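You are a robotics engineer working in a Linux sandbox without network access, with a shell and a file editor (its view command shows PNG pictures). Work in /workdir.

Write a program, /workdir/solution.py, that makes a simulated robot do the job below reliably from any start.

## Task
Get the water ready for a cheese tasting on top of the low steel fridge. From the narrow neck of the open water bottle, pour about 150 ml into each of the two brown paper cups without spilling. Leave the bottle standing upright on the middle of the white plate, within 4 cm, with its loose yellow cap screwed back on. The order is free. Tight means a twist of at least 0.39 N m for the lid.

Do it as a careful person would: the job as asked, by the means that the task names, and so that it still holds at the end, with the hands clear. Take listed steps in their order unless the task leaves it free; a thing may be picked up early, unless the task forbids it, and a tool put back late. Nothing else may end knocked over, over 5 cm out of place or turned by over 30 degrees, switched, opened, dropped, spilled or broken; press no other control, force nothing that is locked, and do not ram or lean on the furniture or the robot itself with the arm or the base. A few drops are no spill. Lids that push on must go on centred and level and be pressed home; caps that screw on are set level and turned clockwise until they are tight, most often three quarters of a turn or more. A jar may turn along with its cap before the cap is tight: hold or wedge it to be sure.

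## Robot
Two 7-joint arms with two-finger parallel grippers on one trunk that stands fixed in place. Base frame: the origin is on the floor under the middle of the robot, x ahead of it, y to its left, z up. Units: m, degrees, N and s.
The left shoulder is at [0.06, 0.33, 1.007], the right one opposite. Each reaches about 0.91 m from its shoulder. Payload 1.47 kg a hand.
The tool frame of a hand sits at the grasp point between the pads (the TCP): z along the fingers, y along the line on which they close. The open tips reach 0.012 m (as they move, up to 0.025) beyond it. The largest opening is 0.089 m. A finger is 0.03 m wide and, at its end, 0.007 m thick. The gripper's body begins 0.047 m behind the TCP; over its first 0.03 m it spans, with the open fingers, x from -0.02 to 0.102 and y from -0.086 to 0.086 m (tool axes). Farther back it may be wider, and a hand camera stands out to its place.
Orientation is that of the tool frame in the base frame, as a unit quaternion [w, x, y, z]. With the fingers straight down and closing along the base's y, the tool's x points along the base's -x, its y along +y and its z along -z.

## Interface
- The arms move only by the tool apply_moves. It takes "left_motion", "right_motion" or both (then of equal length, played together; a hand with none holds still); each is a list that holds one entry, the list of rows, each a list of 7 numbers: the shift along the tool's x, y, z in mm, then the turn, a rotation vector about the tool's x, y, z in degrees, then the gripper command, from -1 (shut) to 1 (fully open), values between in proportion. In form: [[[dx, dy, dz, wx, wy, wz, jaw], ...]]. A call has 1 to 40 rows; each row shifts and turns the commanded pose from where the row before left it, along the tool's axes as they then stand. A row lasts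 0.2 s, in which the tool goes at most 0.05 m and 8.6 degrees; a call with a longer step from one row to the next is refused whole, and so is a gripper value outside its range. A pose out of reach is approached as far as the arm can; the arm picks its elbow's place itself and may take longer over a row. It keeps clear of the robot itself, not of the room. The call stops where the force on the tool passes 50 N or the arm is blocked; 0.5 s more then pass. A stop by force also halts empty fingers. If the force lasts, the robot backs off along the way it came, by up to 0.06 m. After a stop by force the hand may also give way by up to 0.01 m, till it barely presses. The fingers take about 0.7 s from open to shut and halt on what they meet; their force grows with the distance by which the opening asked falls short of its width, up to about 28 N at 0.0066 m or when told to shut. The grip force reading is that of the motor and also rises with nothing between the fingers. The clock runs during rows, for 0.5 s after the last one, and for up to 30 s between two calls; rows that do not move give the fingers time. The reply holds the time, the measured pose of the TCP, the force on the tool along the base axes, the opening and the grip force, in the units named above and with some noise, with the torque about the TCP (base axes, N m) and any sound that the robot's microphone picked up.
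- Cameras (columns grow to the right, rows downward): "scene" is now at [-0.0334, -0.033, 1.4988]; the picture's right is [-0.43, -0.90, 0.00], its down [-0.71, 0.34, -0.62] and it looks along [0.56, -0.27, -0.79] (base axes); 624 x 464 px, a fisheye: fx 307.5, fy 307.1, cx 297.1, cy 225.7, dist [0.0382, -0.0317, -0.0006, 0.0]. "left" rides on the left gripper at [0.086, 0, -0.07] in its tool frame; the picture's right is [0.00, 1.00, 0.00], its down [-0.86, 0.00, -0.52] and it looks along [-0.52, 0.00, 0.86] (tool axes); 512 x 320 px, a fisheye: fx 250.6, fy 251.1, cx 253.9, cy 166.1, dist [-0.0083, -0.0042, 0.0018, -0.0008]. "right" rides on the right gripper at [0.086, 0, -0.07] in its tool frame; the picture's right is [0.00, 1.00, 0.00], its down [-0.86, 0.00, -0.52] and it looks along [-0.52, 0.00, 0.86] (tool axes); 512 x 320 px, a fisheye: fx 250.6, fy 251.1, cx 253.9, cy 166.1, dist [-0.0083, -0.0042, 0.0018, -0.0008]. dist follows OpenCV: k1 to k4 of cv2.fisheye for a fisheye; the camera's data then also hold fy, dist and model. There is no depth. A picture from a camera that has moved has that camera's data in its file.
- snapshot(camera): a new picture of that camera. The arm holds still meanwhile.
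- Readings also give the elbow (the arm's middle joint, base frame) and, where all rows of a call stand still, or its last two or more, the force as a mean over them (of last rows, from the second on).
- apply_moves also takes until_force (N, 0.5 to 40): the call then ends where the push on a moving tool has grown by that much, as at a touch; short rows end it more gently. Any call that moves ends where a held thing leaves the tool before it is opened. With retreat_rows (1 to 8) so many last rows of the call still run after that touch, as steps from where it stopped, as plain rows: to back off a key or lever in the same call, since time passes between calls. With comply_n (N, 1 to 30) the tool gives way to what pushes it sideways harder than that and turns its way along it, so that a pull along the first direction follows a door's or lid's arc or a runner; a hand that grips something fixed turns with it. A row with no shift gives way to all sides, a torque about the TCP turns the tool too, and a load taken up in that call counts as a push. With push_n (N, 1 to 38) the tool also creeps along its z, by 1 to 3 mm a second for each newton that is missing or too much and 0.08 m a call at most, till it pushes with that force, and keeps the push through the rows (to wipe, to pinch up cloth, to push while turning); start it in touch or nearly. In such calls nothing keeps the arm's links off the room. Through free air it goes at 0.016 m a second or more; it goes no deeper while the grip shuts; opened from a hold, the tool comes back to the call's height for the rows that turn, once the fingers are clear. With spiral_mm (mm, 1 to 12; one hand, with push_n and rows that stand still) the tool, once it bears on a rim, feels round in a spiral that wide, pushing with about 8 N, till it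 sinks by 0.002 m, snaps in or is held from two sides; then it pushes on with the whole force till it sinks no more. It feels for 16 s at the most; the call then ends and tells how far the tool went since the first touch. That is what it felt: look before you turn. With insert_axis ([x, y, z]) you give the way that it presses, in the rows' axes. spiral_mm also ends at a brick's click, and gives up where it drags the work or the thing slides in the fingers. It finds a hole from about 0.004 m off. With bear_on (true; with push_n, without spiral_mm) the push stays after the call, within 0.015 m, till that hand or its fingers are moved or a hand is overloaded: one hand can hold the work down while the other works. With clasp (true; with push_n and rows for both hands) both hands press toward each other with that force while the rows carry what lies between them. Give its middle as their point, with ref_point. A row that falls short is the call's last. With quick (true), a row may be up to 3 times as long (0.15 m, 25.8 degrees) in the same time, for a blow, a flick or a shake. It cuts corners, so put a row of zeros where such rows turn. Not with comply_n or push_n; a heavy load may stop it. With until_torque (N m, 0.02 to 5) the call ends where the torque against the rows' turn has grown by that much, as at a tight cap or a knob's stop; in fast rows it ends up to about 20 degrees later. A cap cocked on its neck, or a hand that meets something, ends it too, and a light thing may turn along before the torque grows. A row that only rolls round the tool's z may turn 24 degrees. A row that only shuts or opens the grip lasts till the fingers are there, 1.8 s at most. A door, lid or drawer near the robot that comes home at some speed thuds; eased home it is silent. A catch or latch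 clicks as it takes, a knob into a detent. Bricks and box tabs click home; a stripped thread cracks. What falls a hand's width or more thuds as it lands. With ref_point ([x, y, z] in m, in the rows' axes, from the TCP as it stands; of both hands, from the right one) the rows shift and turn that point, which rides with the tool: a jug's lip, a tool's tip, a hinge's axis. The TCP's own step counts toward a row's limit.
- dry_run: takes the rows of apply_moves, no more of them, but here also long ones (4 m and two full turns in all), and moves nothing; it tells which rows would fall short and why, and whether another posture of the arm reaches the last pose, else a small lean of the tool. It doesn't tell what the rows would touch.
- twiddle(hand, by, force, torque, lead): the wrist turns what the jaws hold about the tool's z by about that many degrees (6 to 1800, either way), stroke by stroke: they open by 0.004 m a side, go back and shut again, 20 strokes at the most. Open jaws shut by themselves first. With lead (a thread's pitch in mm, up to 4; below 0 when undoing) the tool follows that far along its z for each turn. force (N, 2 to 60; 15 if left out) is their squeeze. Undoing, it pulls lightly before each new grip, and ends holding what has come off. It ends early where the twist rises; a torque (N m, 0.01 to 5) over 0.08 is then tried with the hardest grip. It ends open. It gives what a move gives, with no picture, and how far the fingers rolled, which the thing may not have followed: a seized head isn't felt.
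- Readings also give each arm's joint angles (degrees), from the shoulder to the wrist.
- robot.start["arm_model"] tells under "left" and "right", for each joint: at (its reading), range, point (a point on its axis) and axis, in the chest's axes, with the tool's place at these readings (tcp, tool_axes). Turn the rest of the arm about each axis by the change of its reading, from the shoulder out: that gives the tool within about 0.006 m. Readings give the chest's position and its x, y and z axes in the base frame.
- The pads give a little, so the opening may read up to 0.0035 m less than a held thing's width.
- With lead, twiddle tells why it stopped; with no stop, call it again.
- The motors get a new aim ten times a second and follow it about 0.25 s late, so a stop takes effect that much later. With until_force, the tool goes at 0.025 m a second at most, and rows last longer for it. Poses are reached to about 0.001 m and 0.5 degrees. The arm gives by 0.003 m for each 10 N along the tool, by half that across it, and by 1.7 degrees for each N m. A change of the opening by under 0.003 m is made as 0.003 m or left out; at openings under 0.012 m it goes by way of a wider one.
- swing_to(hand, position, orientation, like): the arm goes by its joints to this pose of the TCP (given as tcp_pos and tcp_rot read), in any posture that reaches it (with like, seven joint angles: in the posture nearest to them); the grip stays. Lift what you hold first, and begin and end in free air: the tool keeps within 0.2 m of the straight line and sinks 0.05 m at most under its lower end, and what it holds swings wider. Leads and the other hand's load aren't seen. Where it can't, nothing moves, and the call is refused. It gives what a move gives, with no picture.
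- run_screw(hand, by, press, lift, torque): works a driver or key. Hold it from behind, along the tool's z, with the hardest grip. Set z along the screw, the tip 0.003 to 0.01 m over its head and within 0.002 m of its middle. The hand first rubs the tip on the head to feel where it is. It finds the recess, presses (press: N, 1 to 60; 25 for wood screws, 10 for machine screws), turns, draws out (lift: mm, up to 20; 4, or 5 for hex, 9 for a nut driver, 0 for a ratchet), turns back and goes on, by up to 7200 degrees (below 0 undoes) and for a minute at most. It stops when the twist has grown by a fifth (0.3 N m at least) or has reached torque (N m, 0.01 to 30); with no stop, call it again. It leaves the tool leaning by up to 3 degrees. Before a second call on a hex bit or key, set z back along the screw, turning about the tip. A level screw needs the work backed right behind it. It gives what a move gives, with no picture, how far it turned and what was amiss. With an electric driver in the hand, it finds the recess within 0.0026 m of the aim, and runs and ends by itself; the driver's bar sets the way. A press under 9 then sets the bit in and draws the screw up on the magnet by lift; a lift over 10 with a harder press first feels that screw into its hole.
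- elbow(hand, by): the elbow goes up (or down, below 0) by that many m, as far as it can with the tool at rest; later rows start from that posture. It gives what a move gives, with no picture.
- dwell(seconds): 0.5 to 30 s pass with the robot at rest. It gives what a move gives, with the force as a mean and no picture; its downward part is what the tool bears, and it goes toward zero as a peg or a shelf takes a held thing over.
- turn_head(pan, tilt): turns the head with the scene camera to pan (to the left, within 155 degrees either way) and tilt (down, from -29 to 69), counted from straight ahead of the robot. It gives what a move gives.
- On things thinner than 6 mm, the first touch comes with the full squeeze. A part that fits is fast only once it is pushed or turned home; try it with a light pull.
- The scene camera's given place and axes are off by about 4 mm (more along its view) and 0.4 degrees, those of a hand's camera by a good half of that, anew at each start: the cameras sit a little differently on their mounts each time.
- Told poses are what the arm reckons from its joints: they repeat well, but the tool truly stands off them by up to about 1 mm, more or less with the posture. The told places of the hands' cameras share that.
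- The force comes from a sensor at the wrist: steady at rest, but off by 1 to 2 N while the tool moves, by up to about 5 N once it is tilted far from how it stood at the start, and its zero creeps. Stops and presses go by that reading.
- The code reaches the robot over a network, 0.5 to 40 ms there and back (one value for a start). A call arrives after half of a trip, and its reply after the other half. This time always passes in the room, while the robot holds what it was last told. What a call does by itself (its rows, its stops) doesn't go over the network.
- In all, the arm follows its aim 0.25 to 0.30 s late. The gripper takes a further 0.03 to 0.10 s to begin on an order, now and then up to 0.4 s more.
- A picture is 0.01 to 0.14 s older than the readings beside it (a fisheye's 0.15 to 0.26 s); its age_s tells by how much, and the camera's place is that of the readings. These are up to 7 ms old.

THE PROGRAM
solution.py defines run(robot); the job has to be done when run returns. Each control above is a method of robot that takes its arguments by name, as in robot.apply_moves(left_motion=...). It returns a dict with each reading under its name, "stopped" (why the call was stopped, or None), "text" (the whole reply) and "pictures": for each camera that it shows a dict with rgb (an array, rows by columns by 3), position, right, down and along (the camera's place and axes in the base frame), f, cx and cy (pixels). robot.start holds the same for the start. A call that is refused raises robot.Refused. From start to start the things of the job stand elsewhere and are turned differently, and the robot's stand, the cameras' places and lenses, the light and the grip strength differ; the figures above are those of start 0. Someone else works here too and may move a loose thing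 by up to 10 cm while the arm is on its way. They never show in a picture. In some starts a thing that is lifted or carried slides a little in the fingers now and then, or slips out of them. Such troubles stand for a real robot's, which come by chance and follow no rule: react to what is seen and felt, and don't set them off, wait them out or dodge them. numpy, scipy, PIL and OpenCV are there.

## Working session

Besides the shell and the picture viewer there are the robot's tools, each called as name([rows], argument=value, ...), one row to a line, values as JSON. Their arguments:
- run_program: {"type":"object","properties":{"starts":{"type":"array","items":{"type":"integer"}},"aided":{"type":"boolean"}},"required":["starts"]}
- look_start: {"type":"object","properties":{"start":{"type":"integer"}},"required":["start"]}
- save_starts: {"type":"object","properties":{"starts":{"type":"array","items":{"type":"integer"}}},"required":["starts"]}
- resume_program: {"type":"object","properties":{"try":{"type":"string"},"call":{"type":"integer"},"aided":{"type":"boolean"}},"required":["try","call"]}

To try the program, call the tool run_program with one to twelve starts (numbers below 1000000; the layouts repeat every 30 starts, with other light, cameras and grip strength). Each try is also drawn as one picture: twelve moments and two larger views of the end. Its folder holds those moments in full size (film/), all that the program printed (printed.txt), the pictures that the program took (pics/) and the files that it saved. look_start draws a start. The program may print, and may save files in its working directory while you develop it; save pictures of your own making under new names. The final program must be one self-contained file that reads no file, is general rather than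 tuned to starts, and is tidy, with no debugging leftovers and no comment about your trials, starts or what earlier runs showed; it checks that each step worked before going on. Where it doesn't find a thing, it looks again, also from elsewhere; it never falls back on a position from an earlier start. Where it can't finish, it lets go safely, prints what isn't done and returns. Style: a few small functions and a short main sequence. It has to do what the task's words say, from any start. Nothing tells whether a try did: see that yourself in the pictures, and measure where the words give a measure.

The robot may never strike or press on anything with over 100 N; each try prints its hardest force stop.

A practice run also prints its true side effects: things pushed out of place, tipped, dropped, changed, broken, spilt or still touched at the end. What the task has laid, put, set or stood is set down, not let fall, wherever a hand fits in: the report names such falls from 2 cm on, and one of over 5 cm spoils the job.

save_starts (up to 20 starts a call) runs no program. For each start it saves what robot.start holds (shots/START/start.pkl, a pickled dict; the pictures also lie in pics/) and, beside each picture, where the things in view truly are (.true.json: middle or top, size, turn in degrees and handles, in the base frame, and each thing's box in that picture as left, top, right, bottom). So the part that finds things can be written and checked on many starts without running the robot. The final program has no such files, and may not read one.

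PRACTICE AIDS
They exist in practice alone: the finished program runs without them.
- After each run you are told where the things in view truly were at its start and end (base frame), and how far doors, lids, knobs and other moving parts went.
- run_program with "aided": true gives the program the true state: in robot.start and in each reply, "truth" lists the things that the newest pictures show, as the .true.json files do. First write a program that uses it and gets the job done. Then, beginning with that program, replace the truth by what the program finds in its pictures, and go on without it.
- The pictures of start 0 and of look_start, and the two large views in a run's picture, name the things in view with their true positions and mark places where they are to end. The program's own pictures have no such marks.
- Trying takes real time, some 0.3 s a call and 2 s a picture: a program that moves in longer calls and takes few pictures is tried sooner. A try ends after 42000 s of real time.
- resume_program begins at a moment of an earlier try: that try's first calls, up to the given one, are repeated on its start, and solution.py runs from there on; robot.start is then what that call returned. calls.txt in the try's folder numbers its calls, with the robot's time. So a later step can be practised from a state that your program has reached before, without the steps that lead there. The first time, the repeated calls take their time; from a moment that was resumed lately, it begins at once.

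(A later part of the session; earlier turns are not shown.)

```bash
cd /workdir && cat src/40_plan.py
```

```text
# ---------------------------------------------------------------- planning

def skeleton(hand, angles):
    """The tool's poses and each joint's point and axis, for rows of joint angles."""
    model, points, spins = hand.model, [], []
    origin, frame = hand.readings["chest position"], np.tile(np.eye(3), (len(angles), 1, 1))
    for point, spin, angle in zip(model["point"], model["axis"], np.radians(angles - model["at"]).T):
        points.append(origin + frame @ point)
        spins.append(frame @ spin)
        frame = frame @ turn(np.outer(angle, spin))
        origin = points[-1] - frame @ point
    return Pose(origin + frame @ model["tcp"], frame @ model["tool_axes"].T), np.stack(points, 1), np.stack(spins, 1)


def foresee(hand, angles, ways):
    """Step by step along all ways at once, from these joint angles: those that follow, and by how much the arm misses."""
    angles = np.tile(angles, (len(ways), 1))
    start = skeleton(hand, angles)[0]
    for poses in zip(*ways):
        goal = Pose([pose.position for pose in poses], [pose.axes for pose in poses])
        for share in np.linspace(0, 1, 17)[1:]:
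            aim = start.toward(goal, share)
            for _ in range(3):
                tool, points, spins = skeleton(hand, angles)
                miss = np.hstack([aim.position - tool.position, 0.25 * turn_between(tool.axes, aim.axes)])
                effect = np.dstack([np.cross(spins, tool.position[:, None] - points), 0.25 * spins])
                step = effect @ np.linalg.solve(effect.swapaxes(1, 2) @ effect + 1e-4 * np.eye(6), miss[..., None])
                angles = angles + np.degrees(step[..., 0])
            yield angles, np.linalg.norm(miss, axis=1)
        start = goal


def balls(hand, angles, opening, load=()):
    """Centres and radii of balls that enclose the hand, its load and the forearm, for rows of joint angles."""
    tool, points, spins = skeleton(hand, angles)
    parts = [*((0, opening / 2 + y, z, radius) for y, z, radius in FINGER_BALLS), *HAND_BALLS]
    parts = np.array([*parts, *((x, -y, z, radius) for x, y, z, radius in parts if y), *load])
    forearm, wrist = np.array(FOREARM_BALLS), points[:, 5:6]
    centres = np.hstack([tool.position[:, None] + parts[:, :3] @ tool.axes.swapaxes(1, 2),
                         wrist + forearm[:, :2] @ np.stack([spins[:, 5], hand.outward * spins[:, 4]], 1),
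                         (wrist + (tool.position - 0.24 * tool.axes[..., 2])[:, None]) / 2])
    return centres, np.array([*parts[:, 3], *forearm[:, 2], 0.045])


def bottle_balls(hand):
    axis = UP @ axes(0, hand.pitch)
    return [(*((h - GRASP_H) * axis), r) for h, r in ((0.025, 0.037), (0.065, 0.034), (0.105, 0.034), (0.145, 0.029))]


def room(job, centres, radii, pillars):
    """The least gap from balls to pillars (x, y, radius, height) and clutter, and from the big balls to the top."""
    xy, height = centres[..., :2], centres[..., 2] - TOP
    beside = [(np.linalg.norm(xy - (x, y), axis=-1) - radius, top) for x, y, radius, top in (*pillars, MAST)]
    beside += [(job.clutter.query(xy)[0] - 0.004, CLUTTER_H), (np.where(radii > 0.039, job.front - xy[..., 0], 1), 0)]
    return np.min([np.hypot(apart.clip(0), (height - top).clip(0)) - radii for apart, top in beside], axis=(0, 2))


def rate(job, hand, start, ways, pillars, opening, load=()):
    """For each way the least gap to other things, and the least degrees that a joint has to spare."""
    low, high = hand.model["range"].T
    low = np.maximum(low, [-180, -180, -180, 20, -180, -180, -180])
    gaps, spares = [], []
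    for angles, miss in foresee(hand, start, ways):
        gaps.append(room(job, *balls(hand, angles, opening, load), pillars))
        spares.append(np.minimum(angles - low, high - angles).min(1) * (miss < 0.005))
    return np.min(gaps, axis=0), np.min(spares, axis=0)


def roomy(gap):
    """What a gap is worth; the first millimetres count the most."""
    return np.interp(gap, (-0.01, 0.015, 0.03), (-0.1, 0.015, 0.03))


def choose(job, hand, options, pillars, opening, load=()):
    """Of options (bonus, poses, label), the poses and label of a roomy one that the arm can follow with ease."""
    bonuses, ways, labels = zip(*options)
    gaps, spares = rate(job, hand, hand["joint angles"], ways, pillars, opening, load)
    merits = roomy(gaps) + np.interp(spares, (6, 15, 30), (-0.03, 0.01, 0.03)) + bonuses
    for best in [k for k in np.argsort(-merits) if gaps[k] > 0.003 and spares[k] > 6][:25]:
        if hand.can_follow(ways[best]):
            return ways[best], labels[best]
    raise Trouble(f"there is no free way for the {hand.side} arm")


def azimuths(hand, xy, spread, step):
    """Directions for the fingers, each with a small bonus for pointing away from the shoulder."""
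    straight = bearing(xy - hand.shoulder[:2])
    return [(straight + off, -0.0002 * abs(off)) for off in range(-spread, spread + 1, step)]


def waiting(hand, pitch):
    """High over the top. Ways with a load start and end here, which keeps the arm in one posture."""
    return Pose([0.53, 0.34 * hand.outward, 1.36], axes(-20 * hand.outward, pitch))


def parked(hand):
    return waiting(hand, hand.pitch) if hand.holds else Pose([0.33, 0.34 * hand.outward, 1.36], axes(-20 * hand.outward, 45))


def side_pose(xy, height, azimuth, pitch, back=0.0):
    return Pose(above(xy, height) - back * heading(azimuth), axes(azimuth, pitch))


def way_to_bottle(hand, xy, foot, azimuth, pitch, aloof, first_pitch):
    """Down from above and behind to a grip on the standing bottle that lies aloof higher and farther back."""
    return [waiting(hand, first_pitch),
            *(side_pose(xy, foot + GRASP_H + aloof + up, azimuth, pitch, aloof + back)
              for up, back in ((0.15, 0.06), (0.07, 0.04), (0.02, 0.012), (0, 0)))]


def room_to_grip(job, spots, grips):
    """For a bottle on each of the spots (place, height), the widest gap on an easy way of the right hand to it."""
    hand = job.right
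    ways = [way_to_bottle(hand, xy, foot, azimuth, *grip)
            for xy, foot in spots for azimuth, _ in azimuths(hand, xy, 72, 6) for grip in grips]
    gaps, spares = rate(job, hand, hand.home, ways, job.pillars("bottle"), WIDE)
    return np.where(spares > 12, gaps, -1).reshape(len(spots), -1).max(1)


def cap_pose(xy, height, azimuth, pitch):
    """The tool with the lowest corner of its fingers beside a cap whose foot is at that height."""
    frame = axes(azimuth, pitch)
    back = np.interp(pitch, (52, 90), (0.002, 0.015))
    return Pose(above(xy, height + 0.002) - frame @ FINGER_CORNER - back * heading(azimuth), frame)


def way_to_cap(xy, azimuth, pitch):
    return [cap_pose(xy, 0.26, azimuth, pitch).moved([-0.06, 0, 0]), *(cap_pose(xy, h, azimuth, pitch) for h in (0.13, 0.035, 0))]


def tipped(azimuth, pitch, side, tilt):
    """Tool axes that tip the bottle forward, at the angle side to the left of the fingers."""
    return turn(np.radians(tilt) * heading(azimuth + side + 90)) @ axes(azimuth, pitch)


def peering_pose(hand, cup, azimuth, side):
    """The camera looks into the cup, past the neck of a bottle that can't run yet."""
    lean = 45 - hand.pitch, np.copysign(29, side)
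    frame = tipped(azimuth, hand.pitch, bearing(lean), np.hypot(*lean))
    return Pose(above(cup, 0.33) - 0.07 * heading(azimuth + np.copysign(40, side)) - frame @ CAMERA, frame)


def pouring_pose(hand, cup, azimuth, side, tilt):
    """The lip of the bottle hangs just over the cup."""
    frame, forward = tipped(azimuth, hand.pitch, side, tilt), heading(azimuth + side)
    sin, cos = np.sin(np.radians(tilt)), np.cos(np.radians(tilt))
    lip = above(cup, max(CUP_H + 0.02, 0.06 + BOTTLE_H * cos + 0.02 * sin)) - 0.016 * forward
    from_ring = (BOTTLE_H - RING_H) * (sin * forward + cos * UP) + MOUTH_R * (cos * forward - sin * UP)
    return Pose(lip - from_ring - frame @ hand.ring, frame)


def lifted(hand, pose):
    """The hand at that pose or over it, with the bottle upright and its foot above the cups."""
    return side_pose(pose.position, max(pose.position[2] - TOP, GRASP_H + CLEAR_H), pose.azimuth, hand.pitch)
```

```bash
cd /workdir && cat src/50_job.py
```

```text
# ---------------------------------------------------------------- knowing where things are

class Job:
    """The hands, the places of the things that stand on the top, and how far the work has come."""

    def __init__(self, robot):
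        readings = dict(robot.start)
        self.left, self.right = Hand(robot, "left", readings), Hand(robot, "right", readings)
        self.places, self.front, self.clutter = {}, None, None
        # Millilitres seen in each cup, expected there after the latest pour, and left in the bottle.
        self.served, self.expected, self.in_bottle = dict.fromkeys(CUPS, 0.0), dict.fromkeys(CUPS, 0.0), None
        # The height of what the bottle stands on, and whether the cap is on its neck and tight.
        self.foot, self.capped, self.tight = 0.0, False, False

    def pillars(self, *but):
        sizes = {"bottle": (BOTTLE_R, BOTTLE_H + 0.015), "cap": (CAP_R, CAP_H), "plate": (PLATE_R, PLATE_H)}
        return [(*xy, *sizes.get(name, (CUP_R, CUP_H))) for name, xy in self.places.items() if name not in but]

    def thirsty(self):
        return [cup for cup in CUPS if self.served[cup] < SERVING - 9]

    def is_on_plate(self):
        return {"bottle", "plate"} <= set(self.places) and np.linalg.norm(self.places["bottle"] - self.places["plate"]) < 0.025

    def undone(self):
        checks = {"cap screwed on": self.tight, "bottle on the plate": self.is_on_plate()}
        return [f"water in the {cup}" for cup in self.thirsty()] + [name for name, done in checks.items() if not done]


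def head_view(job):
    return View(job.left.robot.snapshot(camera="scene")["pictures"]["scene"])


def unfold(job):
    """Turn the hand cameras from the trunk to the work."""
    for hand in (job.left, job.right):
        if hand.home is None:
            hand.call("turn_head", pan=0, tilt=45)
            aside = [0.36, 0.28 * hand.outward, 1.27]
            hand.go(Pose(aside, hand.pose.axes), Pose(aside, axes(-100 * hand.outward, 80)), parked(hand))
            hand.home = hand["joint angles"]


def search(views, score, step, apart_from=()):
    whole_top = grid((0.66, 0.02), 0.56, step)[int(0.2 / step):-int(0.2 / step)]
    return peak(views, score, whole_top, apart_from)


def find_things(job, views):
    """Name to (place, score over the least that counts) for all that should stand on the top."""
    cups = []
    for _ in CUPS:
        rough, quality = search(views, cup_score, 0.01, [xy for xy, _ in cups])
        xy, rim = peak(views, rim_score, grid(rough, 0.03, 0.002))
        cups.append((xy, (quality + rim) / 0.8))
    if set(CUPS) <= set(job.places):
        cups.sort(key=lambda cup: np.subtract(*(np.linalg.norm(cup[0] - job.places[name]) for name in CUPS)))
    found = dict(zip(CUPS, cups))
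    for name, score, step, least in (("plate", plate_score, 0.008, 0.5), ("cap", cap_score, 0.005, 0.25),
                                     ("bottle", partial(closed_score if job.capped else bottle_score, foot=job.foot), 0.005, 0.28)):
        if name not in (job.left.holds, job.right.holds) and not (name == "cap" and job.capped):
            xy, quality = search(views, score, step)
            found[name] = xy, quality / least
    return found


def survey(job):
    """Look over the top from several places, and from further ones while something is missing."""
    for x, z, pitch in ((0.41, 1.27, 28), (0.48, 1.33, 45), (0.36, 1.22, 15)):
        views = []
        for hand in (job.left, job.right):
            stations = [Pose([x, y * hand.outward, z], axes(-80 * y * hand.outward, pitch)) for y in (0.25, 0.1)]
            for pose in [] if hand.holds == "bottle" else [*stations, parked(hand)]:
                hand.go(pose)
                views.append(hand.look())
        views.append(head_view(job))
        found = find_things(job, views)
        missing = [name for name, (_, quality) in found.items() if quality < 1]
        job.places.update({name: xy for name, (xy, quality) in found.items() if quality >= 1})
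        if not missing:
            if job.clutter is None:
                job.front = front_edge(views)
                job.clutter = cKDTree(clutter_points(views, job.front, job.pillars()))
            return
    raise Trouble(f"the {' and the '.join(missing)} can't be found")


def locate(views, score, guess, least, name):
    """The exact place of a thing that should be near the guess."""
    rough, quality = peak(views, score, grid(guess, 0.03, 0.001))
    if quality < least or np.linalg.norm(rough - guess) > 0.02:
        raise Trouble(f"the {name} is not where it was")
    return peak(views, score, grid(rough, 0.0015, 0.0003))[0]


def approach(job, hand, name, poses, score, least):
    """Go through the poses, following the thing by sight; how far from its planned place it is."""
    planned, shift = job.places[name], np.zeros(3)
    for pose in poses:
        hand.go(pose.moved(shift))
        job.places[name] = locate([hand.look()], score, planned, least, name)
        shift = np.append(job.places[name] - planned, 0)
    return shift


def bottle_axes(hand, swing=0):
    """Forward, left and up of the held bottle; the grip presses it oval."""
    narrow = min(1, hand["grip_width"] / (2 * BOTTLE_R))
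    return hand.pose.axes @ axes(0, hand.pitch + swing).T * [2 - narrow, narrow, 1]


def ring_in_hand(hand, view, swing=0):
    """Where the tool has the ring of a bottle that has swung that far between the pads, and how well that fits."""
    frame = bottle_axes(hand, swing)
    ring = hand.pose.position + (RING_H - GRASP_H) * frame[:, 2]
    for reach, step, gap in (((0.021, 0.006, 0.027), 0.0015, 0.001), ((0.003, 0.0012, 0.0012), 0.0003, 0.0005)):
        offsets = np.stack(np.meshgrid(*(np.arange(-r, r + step / 2, step) for r in reach)), -1)
        ring, quality = peak([view], partial(band_score, frame=frame, gap=gap), ring + offsets @ frame.T)
    return hand.pose.local(ring), quality


def sits_well(hand, view):
    """Whether the bottle is still where the hand first saw it."""
    ring, quality = ring_in_hand(hand, view)
    if quality > 0.4 and hand.ring is None:
        hand.ring = ring
    return quality > 0.4 and np.linalg.norm(ring - hand.ring) < 0.008


def follow_swing(hand, view):
    """Find the pitch of the hand at which a bottle that has swung is upright again."""
    quality, swing = max((ring_in_hand(hand, view, swing)[1], swing) for swing in range(-9, 25, 3))
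    hand.pitch += swing * (quality > 0.4)
```

```bash
cd /workdir && cat src/60_steps.py
```

```text
# ---------------------------------------------------------------- moving things

def reach_bottle(job, hand, grips):
    """Bring the open fingers round the standing bottle."""
    xy = job.places["bottle"]
    options = [(bonus - 0.0007 * grip[0], way_to_bottle(hand, xy, job.foot, azimuth, *grip), grip[0])
               for azimuth, bonus in azimuths(hand, xy, 72, 3) for grip in grips]
    (first, *way), hand.pitch = choose(job, hand, options, job.pillars("bottle"), WIDE)
    hand.opening = WIDE
    hand.go(first)
    shift = approach(job, hand, "bottle", way[:2], partial(closed_score if job.capped else ring_score, foot=job.foot), 0.4)
    hand.go(*(pose.moved(shift) for pose in way[2:]), speed=0.4)


def grip_bottle(job, hand, squeeze):
    hand.close_on("bottle", 2 * BOTTLE_R, squeeze)
    if not job.tight and not sits_well(hand, hand.look()):
        raise Trouble("the bottle does not sit right in the hand")


def take_bottle(job, hand):
    """Lift the bottle and weigh its water."""
    reach_bottle(job, hand, LIFTING_GRIPS)
    bare = hand.weight()
    grip_bottle(job, hand, 0.014)
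    del job.places["bottle"]
    hand.go(hand.origin.moved(0.02 * UP), speed=0.3)
    job.in_bottle = (hand.weight() - bare - 0.3) / 0.00981
    withdraw(job, hand)


def fetch_bottle(job):
    """Into the right hand; where other things are in its way, the left hand brings the bottle out first."""
    if room_to_grip(job, [(job.places["bottle"], job.foot)], LIFTING_GRIPS)[0] < 0.014:
        take_bottle(job, job.left)
        stand_bottle(job, job.left)
    take_bottle(job, job.right)


def free_spots(job):
    """Places near the front of the top that the left hand can reach from above."""
    spots = [np.array([job.front + x, y]) for x in (0.06, 0.1, 0.14, 0.18) for y in np.arange(-0.08, 0.3, 0.03)]
    return [xy for xy in spots if np.linalg.norm(xy - job.places["plate"]) > PLATE_R + BOTTLE_R + 0.015
            and np.linalg.norm(xy - job.left.shoulder[:2]) < 0.58]


def bottle_spots(job):
    """Where the bottle may stand, as bonus, place and height: the plate, or while it is open wherever it can be gripped."""
    if job.tight:
        return [(0, job.places["plate"], PLATE_FLOOR)]
    spots = [(job.places["plate"], PLATE_FLOOR), *((xy, 0) for xy in free_spots(job))]
    gaps = room_to_grip(job, spots, LIFTING_GRIPS if job.thirsty() else STEADYING_GRIPS)
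    return [(roomy(gap) + 0.035 * (foot > 0 and gap > 0.014), xy, foot) for gap, (xy, foot) in zip(gaps, spots)]


def stand_bottle(job, hand):
    if not job.tight and not sits_well(hand, view := hand.look()):
        follow_swing(hand, view)
    options = [(bonus + extra, [side_pose(xy, foot + GRASP_H + up, azimuth, hand.pitch) for up in (CLEAR_H, 0)], (xy, foot))
               for bonus, xy, foot in bottle_spots(job) for azimuth, extra in azimuths(hand, xy, 50, 10)]
    (over, down), (xy, foot) = choose(job, hand, options, job.pillars("plate"), WIDE, bottle_balls(hand))
    hand.go(over, speed=0.7)
    if foot:
        locate([job.left.look(), job.right.look(), head_view(job)], plate_score, xy, 0.3, "plate")
    hand.set_down(down)
    job.places["bottle"], job.foot = xy, foot
    withdraw(job, hand)


def withdraw(job, hand):
    """Up and out of the way; a bottle that stands is let go, a lifted thing stays in the hand."""
    if hand.holds and (hand.holds in job.places or not hand.is_full()):
        hand.let_go()
    if hand.holds == "bottle":
        return hand.go(lifted(hand, hand.pose), parked(hand), speed=0.7)
    if hand.pose.gap(parked(hand))[0] > 0.01:
        away = max(TOP + 0.32 - hand.pose.position[2], 0.05) * UP - 0.05 * heading(hand.pose.azimuth)
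        hand.play(hand.rows([hand.pose.moved(0.03 * UP), hand.pose.moved(away)], 0.8))
    park(hand)


def park(hand):
    """Back to the posture that all ways start from: straight if that leads there, else by the joints."""
    *_, (angles, _) = foresee(hand, hand["joint angles"], [[parked(hand)]])
    if np.abs(angles[0] - hand.home)[::2].max() > 40 or not hand.can_follow([parked(hand)]):
        hand.swing(parked(hand), hand.home)
    elif hand.pose.gap(parked(hand))[0] > 0.01:
        hand.go(parked(hand))


# ---------------------------------------------------------------- pouring

def tilt_for(kept):
    return np.interp(kept, KEPT, TILTS)


def pour(job, name, stance, amount):
    """Tip the bottle at the pace of a thin, even stream till about that much has left it."""
    hand, ready = job.right, tilt_for(job.in_bottle + 20) - 6
    pose_at = partial(pouring_pose, hand, job.places[name], *stance)
    running = tilt_for(job.in_bottle - HEAD - np.arange(0, amount, 0.2 * FLOW))
    hand.go(pose_at(ready), speed=0.6)
    job.in_bottle, job.expected[name] = job.in_bottle - amount, job.served[name] + amount
    hand.go(*map(pose_at, [*np.arange(ready, running[0], 1.2), *running, *(running[-1] - np.arange(2.5, 16, 2.5))]))


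def plan_pour(job, name):
    """The direction of the fingers and the side to which the bottle tips; tipped sideways it can't swing in the pads."""
    hand, cup, options = job.right, job.places[name], []
    tilts = tilt_for(job.in_bottle) - 8, tilt_for(job.in_bottle), tilt_for(job.in_bottle - SERVING - HEAD) + 5
    for azimuth, bonus in azimuths(hand, cup, 80, 5):
        for side in (-85, -70, -55, -40, 40, 55, 70, 85):
            peering = peering_pose(hand, cup, azimuth, side)
            upright = side_pose(peering.position, GRASP_H + CLEAR_H, azimuth, hand.pitch)
            tipping = [pouring_pose(hand, cup, azimuth, side, tilt) for tilt in tilts]
            way = [upright, peering, *tipping, peering, *tipping, peering, upright, parked(hand)]
            options.append((bonus + 0.0006 * abs(side), way, (azimuth, side)))
    return choose(job, hand, options, job.pillars(name), 2 * BOTTLE_R, bottle_balls(hand))


def fill_cup(job, name):
    """Pour in rounds, with a look into the cup after each."""
    hand = job.right
    if not hand.holds:
        fetch_bottle(job)
    (upright, peering, *_), stance = plan_pour(job, name)
    hand.go(upright, peering, speed=0.7)
    for _ in range(8):
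        view = hand.look()
        job.places[name] = locate([view], rim_score, job.places[name], 0.62, name)
        if job.expected[name]:
            job.served[name] = water_in_cup(view, job.places[name], job.expected[name])
        if name not in job.thirsty():
            return hand.go(upright, parked(hand), speed=0.7)
        if not sits_well(hand, view):
            raise Trouble("the bottle has shifted in the hand")
        missing = SERVING - job.served[name]
        pour(job, name, stance, min(missing, 0.5 * missing + 15))
        hand.go(peering, speed=0.6)
    raise Trouble(f"the {name} does not fill")


# ---------------------------------------------------------------- closing

def plan_cap(job, spots, pitches):
    """The way down to a cap at one of the spots; at a pitch near 50 degrees the camera is right above it."""
    options = [(bonus - 0.0006 * abs(pitch - 52), way_to_cap(xy, azimuth, pitch), (xy, pitch))
               for xy in spots for azimuth, bonus in azimuths(job.left, xy, 90, 10) for pitch in pitches]
    return choose(job, job.left, options, job.pillars("cap"), CAP_OPENING)


def take_cap(job):
    hand = job.left
    way, (_, hand.pitch) = plan_cap(job, [job.places["cap"]], (42, 52, 62, 75, 90))
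    hand.opening = CAP_OPENING
    hand.go(way[0])
    shift = approach(job, hand, "cap", way[1:3], outline_score, 0.4)
    hand.feel(way[3].moved(shift))
    hand.close_on("cap", 2 * CAP_R, 0.007)
    del job.places["cap"]
    hand.go(way[1].moved(shift), way[0], parked(hand), speed=0.8)


def put_cap_aside(job):
    hand = job.left
    way, (xy, _) = plan_cap(job, free_spots(job)[::2], [hand.pitch])
    hand.go(*way[:2])
    hand.set_down(way[3])
    job.places["cap"] = xy
    withdraw(job, hand)


def steady_bottle(job):
    """The right hand holds the standing bottle with its camera level with the neck."""
    hand = job.right
    reach_bottle(job, hand, STEADYING_GRIPS)
    grip_bottle(job, hand, 0.015)


def cap_height(job):
    """What the right camera sees of the cap: the height of its edge above the ring."""
    hand = job.right
    return cap_lift(hand.look(), bottle_axes(hand), hand.pose.position + hand.pose.axes @ hand.ring)


def right_arm_pillars(job):
    (centres,), radii = balls(job.right, np.array([job.right["joint angles"]]), 2 * BOTTLE_R)
    return [(x, y, radius, z - TOP + radius) for (x, y, z), radius in zip(centres, radii)]


def seat_cap(job):
    """Line the cap up with the neck in one picture, and set it on."""
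    hand, xy, mouth = job.left, job.places["bottle"], job.foot + BOTTLE_H
    options = [(bonus, [cap_pose(xy - 0.052 * heading(azimuth)[:2], mouth + 0.045, azimuth, hand.pitch),
                        cap_pose(xy, mouth + 0.006, azimuth, hand.pitch)], None)
               for azimuth, bonus in azimuths(hand, xy, 70, 10)]
    (aside, over), _ = choose(job, hand, options, job.pillars("bottle") + right_arm_pillars(job), CAP_OPENING)
    for _ in range(3):
        hand.go(aside, speed=0.7)
        view = hand.look()
        job.places["bottle"] = locate([view], partial(neck_score, foot=job.foot, frame=bottle_axes(job.right)), xy, 0.2, "neck")
        cap = locate([view], partial(outline_score, foot=mouth + 0.045), xy + (aside.position - over.position)[:2], 0.4, "cap")
        lined_up = Pose([*(hand.pose.position[:2] + job.places["bottle"] - cap), over.position[2]], over.axes)
        hand.go(lined_up.moved(0.012 * UP), lined_up, speed=0.4)
        hand.feel(lined_up.moved(-0.025 * UP))
        if cap_height(job) > SEATED:
            hand.play(hand.rows([hand.pose], 1), push_n=8, spiral_mm=5, insert_axis=(-UP @ hand.pose.axes).tolist())
        job.capped = cap_height(job) < SEATED
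        if job.capped:
            return hand.let_go()
        hand.go(lined_up.moved(0.012 * UP), speed=0.4)
    raise Trouble("the cap does not go on the neck")


def screw_cap(job):
    """Turn the cap from above till it resists; it is tight if it has also come down to the ring."""
    hand, xy, mouth = job.left, job.places["bottle"], job.foot + BOTTLE_H
    over, hand.opening = side_pose(xy, mouth + 0.055, job.right.pose.azimuth, 90), CAP_OPENING
    hand.go(hand.pose.moved(0.04 * UP), over, speed=0.7)
    hand.go(over.moved(-0.04 * UP), speed=0.3)
    hand.call("twiddle", hand=hand.side, by=720, force=15, torque=0.5, lead=3)
    resisted = "torque" in str(hand.readings["stopped"])
    hand.go(hand.pose.moved(0.04 * UP), over)
    height = cap_height(job)
    job.capped, job.tight = height < SEATED, resisted and height < TIGHT
    if not job.tight:
        raise Trouble("the cap is not tight")


# ---------------------------------------------------------------- the job

def put_down(job):
    """Set down what an unfinished step has left in the hands, so that the step starts with a new grip."""
    if job.right.holds and job.thirsty():
        stand_bottle(job, job.right)
    if job.left.holds == "bottle":
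        stand_bottle(job, job.left)
    if job.left.holds == "cap":
        put_cap_aside(job)


def close_bottle(job):
    if not job.capped:
        take_cap(job)
    if job.right.holds:
        stand_bottle(job, job.right)
    steady_bottle(job)
    if not job.capped:
        seat_cap(job)
    screw_cap(job)


def work(job):
    for name in job.thirsty():
        fill_cup(job, name)
    if not job.tight:
        close_bottle(job)
    elif not job.is_on_plate():
        take_bottle(job, job.left)
        stand_bottle(job, job.left)


def give_up(job):
    """Put what is still held back where it was taken, and clear the hands."""
    for hand in (job.left, job.right):
        with suppress(Trouble, hand.robot.Refused):
            withdraw(job, hand)
            if hand.holds:
                hand.go(hand.origin.moved(0.25 * UP), speed=0.7)
                hand.set_down(hand.origin)
                hand.let_go()
                withdraw(job, hand)
    print("Not done:", ", ".join(job.undone()))


def run(robot):
    job = Job(robot)
    for _ in range(10):
        try:
            unfold(job)
            withdraw(job, job.left)
            withdraw(job, job.right)
            survey(job)
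            if not job.undone():
                return print("Done.")
            put_down(job)
            work(job)
        except (Trouble, robot.Refused) as trouble:
            print(f"Starting afresh: {trouble}.")
    give_up(job)
```

```bash
cd /workdir && cat dev/trace.py dev/fake.py dev/build.sh dev/ed.py dev/ringdata.py dev/show.py; cat /tmp/smoke.py; ls runs; nproc; free -g
```

```text
import time, pickle, sys, traceback
KNOWN = {}
np.set_printoptions(precision=4, suppress=True, linewidth=250)
LOG = open('log.txt', 'w'); SPY = None; VIEWS = []; STATE = []
def log(*a):
    print(f"[{SPY.n} {SPY.last['clock']:.0f}s]", *a, file=LOG, flush=True)
class Spy:
    def __init__(s, robot):
        s.r = robot; s.start = robot.start; s.Refused = robot.Refused; s.note(robot.start); s.n = 0; s.last = dict(robot.start); s.t0 = time.time()
    def note(s, r):
        for n in set(t['name'] for t in r.get('truth', [])): KNOWN[n] = [t for t in r['truth'] if t['name'] == n]
    def __getattr__(s, name):
        def f(**kw):
            try: r = getattr(s.r, name)(**kw)
            except s.Refused as e:
                log(name, 'REFUSED', str(e)[:300]); raise
            s.note(r); s.n += 1; s.last.update(r)
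            if name == 'dry_run':
                if 'fall short' in r['text']: log('dry', r['text'][:200])
            elif name == 'snapshot':
                VIEWS.append((s.n, kw['camera'], {k: v for k, v in s.last.items() if k not in ('pictures', 'text', 'arm_model')}, r['pictures'][kw['camera']], sys._getframe(2).f_code.co_name))
            else:
                ex = [l for l in r['text'].split('\n') if l and not l.startswith(('left_', 'right_', 'chest', 'head', 'clock', 'left joints', 'right joints'))]
                if ex or r.get('stopped') or name == 'swing_to': log(name, ex)
            return r
        return f
def tr(name):
    return [(t['centre'], t.get('tilt'), t.get('yaw')) for t in KNOWN.get(name, [])]
def traced(name, show, owner=None):
    inner = getattr(owner, name) if owner else globals()[name]
    def f(*a, **k):
        try: r = inner(*a, **k)
        except Exception as e:
            log(name, 'RAISED', repr(e)); raise
        if show: log(name, *show(r, *a))
        return r
    if owner: setattr(owner, name, f)
    else: globals()[name] = f
def hs(h): return (h.side, h['tcp_pos'], 'F', h['contact_force'], 'w', h['grip_width'], h['finger_force'], 'q', np.round(h['joint angles']))
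def hook_locate():
    global locate
    inner = locate
    def locate(views, score, guess, least, name):
        r, q = peak(views, score, grid(guess, 0.03, 0.0015))
        log('locate', name, r, round(float(q), 2), 'guess', guess, tr({'cap': 'lid', 'plate': 'tasting plate', 'bottle': 'water bottle', 'neck': 'water bottle'}.get(name, 'paper cup')))
        return inner(views, score, guess, least, name)
hook_locate()
def hook_go():
    inner = Hand.go
    def go(self, *poses, speed=1.0):
        try: inner(self, *poses, speed=speed)
        except Trouble:
            log('GO FAILED', sys._getframe(1).f_code.co_name, np.round(self.pose.gap(poses[-1]), 3), poses[-1].position, *hs(self)); raise
    Hand.go = go
hook_go()
def show_choice(r, job, hand, options, pillars, opening, load=()):
    g, s = rate(job, hand, [r[0]], pillars, opening, load)
    return [hand.side, r[1], 'az', round(bearing(r[0][-1].axes[:, 1]) + 90), 'gap', round(g[0] * 1000), 'spare', round(s[0]), 'from', np.round(hand['joint angles'])]
def state(job):
    STATE.append((SPY.n, {k: (dict(v) if isinstance(v, dict) else v) for k, v in vars(job).items() if k not in ('left', 'right')},
                  {h.side: {k: (vars(v) if isinstance(v, Pose) else v) for k, v in vars(h).items() if k not in ('robot', 'readings')} for h in (job.left, job.right)}))
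    return []
traced('find_things', lambda r, *a: [{k: (v[0].round(3).tolist(), round(float(v[1]), 2)) for k, v in r.items()}])
traced('survey', lambda r, job: ['front', round(job.front, 3), 'clutter', job.clutter.n, *state(job)])
traced('choose', show_choice)
traced('ring_in_hand', lambda r, view, frame, guess: [((r[0] - guess) @ frame * 1000).round(1), round(float(r[1]), 2), tr('water bottle')])
traced('watch_grip', lambda r, hand, view: ['swing', round(r, 1), 'pitch', round(hand.pitch, 1)] )
traced('water_in_cup', lambda r, view, xy, e: [round(r), 'expected', round(e)])
traced('pour', lambda r, job, name, stance, amount: [round(amount), 'left', round(job.in_bottle)])
traced('take_bottle', lambda r, job, hand: [round(job.in_bottle), *hs(hand), *state(job)])
traced('fill_cup', lambda r, job, name: ['weight', round(job.right['contact_force'][2], 2), *state(job)])
traced('take_cap', lambda r, job: [tr('lid'), *state(job)])
traced('stand_bottle', lambda r, job, hand: [tr('water bottle'), *state(job)])
traced('steady_bottle', lambda r, job: state(job))
traced('seat_cap', lambda r, job: state(job))
traced('close_on', lambda r, hand, *a: hs(hand), Hand)
traced('let_go', lambda r, hand: [*hs(hand), tr('lid'), tr('water bottle')], Hand)
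traced('feel', lambda r, hand, pose: [r, *hs(hand)], Hand)
traced('swing', lambda r, hand, *a: hs(hand), Hand)
traced('cap_height', lambda r, job: [round(r * 1000, 1), tr('lid')])
traced('screw_cap', lambda r, job: [tr('lid'), tr('water bottle'), *state(job)])
_run = run
def run(robot):
    global SPY
    SPY = Spy(robot)
    try: _run(SPY)
    except Exception:
        log(traceback.format_exc()); raise
    finally:
        log('end real', round(time.time() - SPY.t0)); pickle.dump(VIEWS, open('views.pkl', 'wb')); pickle.dump(STATE, open('state.pkl', 'wb'))
import sys; sys.path.insert(0,'dev')
from data import *
from lib0 import Arm,quat2mat,mat2quat
exec(src('10','20','30','40','50','60'))
np.set_printoptions(precision=3,suppress=True,linewidth=200)
from tik import follow
np.set_printoptions(precision=3,suppress=True,linewidth=200)
import os; HUBX,HUBZ=map(float,os.environ.get('HUB','0.55,1.36').split(','))
LAY=pickle.load(open('dev/layouts.pkl','rb'))
class Fake:
    class Refused(Exception): pass
    def __init__(s,n):
        s.start={k:v for k,v in pickle.load(open(f'shots/{n}/start.pkl','rb')).items() if k!='pictures'}; s.A={h:Arm(s.start,h) for h in ('left','right')}
        s.q={h:np.radians(s.start[h+'_joint angles']) for h in s.A}; s.w={h:0.089 for h in s.A}; s.t=0; s.F=0
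    def out(s,stopped=None):
        r={'stopped':stopped,'right_mean force':[0,0,s.F],'left_mean force':[0,0,0]}
        for h in s.A:
            p,R,_,_=s.A[h].fk(s.q[h]); r.update({h+'_tcp_pos':list(p),h+'_tcp_rot':mat2quat(R),h+'_joint angles':list(np.degrees(s.q[h])),h+'_grip_width':s.w[h]+0.004*(s.w[h]<0.0501)})
        return r
    def apply_moves(s,left_motion=None,right_motion=None,**k):
        h='left' if left_motion else 'right'; rows=(left_motion or right_motion)[0]; p,R,_,_=s.A[h].fk(s.q[h]); P=[]
        assert len(rows)<=40
        if 'until_force' in k: rows=rows[:max(1,len(rows)//2)]
        for r in rows:
            assert np.linalg.norm(r[:3])<=50 and np.linalg.norm(r[3:6])<=8.6 and -1<=r[6]<=1
            p=p+R@r[:3]/1000; R=R@turn(np.radians(r[3:6])); P.append(Pose(p,R))
        s.q[h]=follow(s.A[h],s.q[h],P); s.w[h]=(rows[-1][6]+1)/2*WIDE; s.t+=0.2*len(rows)+0.5
        return s.out('force' if 'until_force' in k else None)
    def dry_run(s,left_motion=None,right_motion=None):
        h='left' if left_motion else 'right'; q=s.q[h]; p,R,_,_=s.A[h].fk(q)
        for r in (left_motion or right_motion)[0]:
            p=p+R@r[:3]/1000; R=R@turn(np.radians(r[3:6])); q=follow(s.A[h],q,[Pose(p,R)]); m,d=Pose(*s.A[h].fk(q)[:2]).gap(Pose(p,R))
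            if m>0.004 or d>2: OUT.append('(dry)'); return {'text':'fall short'}
        return {'text':'ok'}
    def dwell(s,seconds): s.F=-3.95 if s.w['right']<0.06 else 0; return s.out()
    def swing_to(s,hand,position,orientation,like):
        q,ok=s.A[hand].ik(np.array(position),quat2mat(orientation),np.radians(like)); OUT.append(hand[0]+'sw%d'%np.abs(np.degrees(q-s.q[hand])).max()); s.q[hand]=q; s.t+=3; return s.out()
    def turn_head(s,**k): return s.out()
    def twiddle(s,**k): s.w['left']=0.046; return s.out('torque')
Hand.look=lambda s:None
head_view=lambda job:None
def find_things(job,views):
    P=job.places; f={'first cup':L['cups'][ORDER],'second cup':L['cups'][1-ORDER],'plate':L['plate'],'cap':L['cap'],'bottle':P.get('bottle',L['bottle'])}
    if job.capped or job.left.holds=='cap': del f['cap']
    if job.right.holds or job.left.holds=='bottle': del f['bottle']
    return {k:(v,2) for k,v in f.items()}
front_edge=lambda v:L['front']
clutter_points=lambda *a:L['clutter']
locate=lambda views,score,guess,least,name:guess
ring_in_hand=lambda hand,view,swing=0:((RING_H-GRASP_H)*UP@axes(0,hand.pitch),1)
water_in_cup=lambda view,xy,e:e
cap_height=lambda job:0.005
_choose=choose; OUT=[]
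def choose(job,hand,options,pillars,opening,load=()):
    t=time.time(); who=sys._getframe(1).f_code.co_name.split('_')
    try: way,label=_choose(job,hand,options,pillars,opening,load)
    except Trouble:
        g,sp=rate(job,hand,hand['joint angles'],[o[1] for o in options],pillars,opening,load); OUT.append(f'{who} FAIL gap {g[sp>4].max(initial=-1):.3f} spare {sp[g>0].max(initial=-99):.0f}'); raise
    g,sp=rate(job,hand,hand['joint angles'],[way],pillars,opening,load)
    lab=('plate' if label[1] else np.round(label[0],2)) if who[0]=='stand' else label[1] if who[-1]=='cap' and who[0]=='plan' else '' if label is None else np.round(label).astype(int)
    OUT.append(('L' if hand.side=='left' and who[0] in('reach','stand') else '')+f'{who[-1][:4] if who[0]=="plan" else who[0]}{lab}:{g[0]*1000:.0f}/{sp[0]:.0f}'+('!' if g[0]<0.012 or sp[0]<12 else '')); TT.append(time.time()-t)
    return way,label
if __name__=='__main__':
  ORDER=int(sys.argv[1])
  for n in list(map(int,sys.argv[2:])) or range(30):
    L=LAY[n]; F=Fake(n); OUT=[]; TT=[0]; print_=print; print=lambda *a:OUT.append(' '.join(a))
    try: run(F)
    except SystemExit: pass
    print=print_; print(n,' '.join(OUT),f'{F.t:.0f}s {max(TT):.1f}',flush=True)
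#!/bin/bash
# build.sh [dev]  -> solution.py
cd /workdir
if [ "$1" = dev ]; then shift; cat src/*.py dev/trace.py "$@" > solution.py; else cat src/*.py > solution.py; fi
python3 -m py_compile solution.py
def sub(f,a,b):
    s=open(f).read(); assert s.count(a)==1,(f,a,s.count(a)); open(f,'w').write(s.replace(a,b))
def between(f,a,b,new):
    s=open(f).read(); i=s.index(a); j=s.index(b,i) if b else len(s); open(f,'w').write(s[:i]+new+s[j:])
B,S,A,P,J,T=('/workdir/src/'+n+'.py' for n in ('10_base','20_sight','30_arm','40_plan','50_job','60_steps'))
import sys; sys.path.insert(0,'dev')
from data import *
from lib0 import quat2mat
exec(src('10','20'))
np.set_printoptions(precision=1,suppress=True,linewidth=200)
def items(pattern='runs/01[34]_start*/views.pkl'):
    for f in sorted(glob.glob(pattern)):
        first=None
        for v in pickle.load(open(f,'rb')):
            r=v[2]; h=v[1]
            if h=='scene' or not 0.045<r[h+'_grip_width']<0.06 or r[h+'_finger_force']<3: continue
            b=[t for t in r.get('truth',[]) if t['name']=='water bottle']
            if not b: continue
            pose=Pose(r[h+'_tcp_pos'],quat2mat(r[h+'_tcp_rot']))
            if np.linalg.norm(pose.position-b[0]['centre'])>0.07: continue
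            # pitch at which the bottle is upright, from the true tilt
            ps=np.arange(-10,50,0.1); ax=np.array([pose.axes@(UP@axes(0,p)) for p in ps]); tilt=np.degrees(np.arccos(ax[:,2].clip(-1,1)))
            k0=tilt.argmin(); k=np.abs(tilt[:k0+1]-b[0]['tilt']).argmin()
            yield f.split('/')[1],v[0],(v[4] if len(v)>4 else ''),v[3],pose,r[h+'_grip_width'],ps[k],pose.local(np.array(b[0]['centre']))+(RING_H-0.1065)*(UP@axes(0,ps[k])),b[0]['tilt']
import sys,pickle,numpy as np
from PIL import Image,ImageDraw
def show(specs,out,cols=3,scale=1.0):
    ims=[]
    for run,calls in specs:
        V=pickle.load(open(f'/workdir/runs/{run}/views.pkl','rb'))
        for v in V:
            if v[0] in calls or (len(v)>4 and v[4] in calls):
                im=Image.fromarray(v[3]['rgb']).resize((int(512*scale),int(320*scale))); ImageDraw.Draw(im).text((4,4),f'{run} {v[0]} {v[1]} {v[4] if len(v)>4 else ""}',fill=(255,0,0)); ims.append(im)
    w,h=ims[0].size; S=Image.new('RGB',(w*cols,h*((len(ims)+cols-1)//cols)))
    for i,im in enumerate(ims): S.paste(im,(i%cols*w,i//cols*h))
    S.save(out)
if __name__=='__main__':
    a=sys.argv[1:]; cols=int(a[0]); scale=float(a[1])
    show([(x.split(':')[0],[int(c) if c.isdigit() else c for c in x.split(':')[1].split(',')]) for x in a[2:]],'/workdir/view/a.png',cols,scale)
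import sys,os; sys.path.insert(0,'/workdir/dev'); os.chdir('/workdir')
import fake; fake.ORDER=0; fake.L=fake.LAY[7]
g=vars(fake); os.chdir('/tmp'); 
g['choose']=g['_choose']; g['peak']=lambda *a:(fake.np.zeros(2),1)
exec(open('/workdir/dev/trace.py').read(),g); os.chdir('/workdir')
F=fake.Fake(7); o=F.out
F.out=lambda st=None:{**o(st),'text':'','clock':F.t}
g['run'](F); print(open('/tmp/log.txt').read()[-2500:])
003_start1
004_start1
005_start1
006_start1
007_start4
008_start4
009_start30
009_start31
009_start32
009_start35
009_start37
009_start41
009_start42
009_start43
009_start50
009_start51
009_start57
009_start59
010_start4
011_start4
012_start0
012_start1
012_start13
012_start15
012_start2
012_start20
012_start21
012_start23
012_start29
012_start3
012_start7
012_start8
013_start0
013_start23
013_start4
013_start7
014_start11
014_start2
014_start20
014_start22
014_start23
014_start7
015_start0
2
               total        used        free      shared  buff/cache   available
Mem:               3           0           3           0           0           3
Swap:              0           0           0
```

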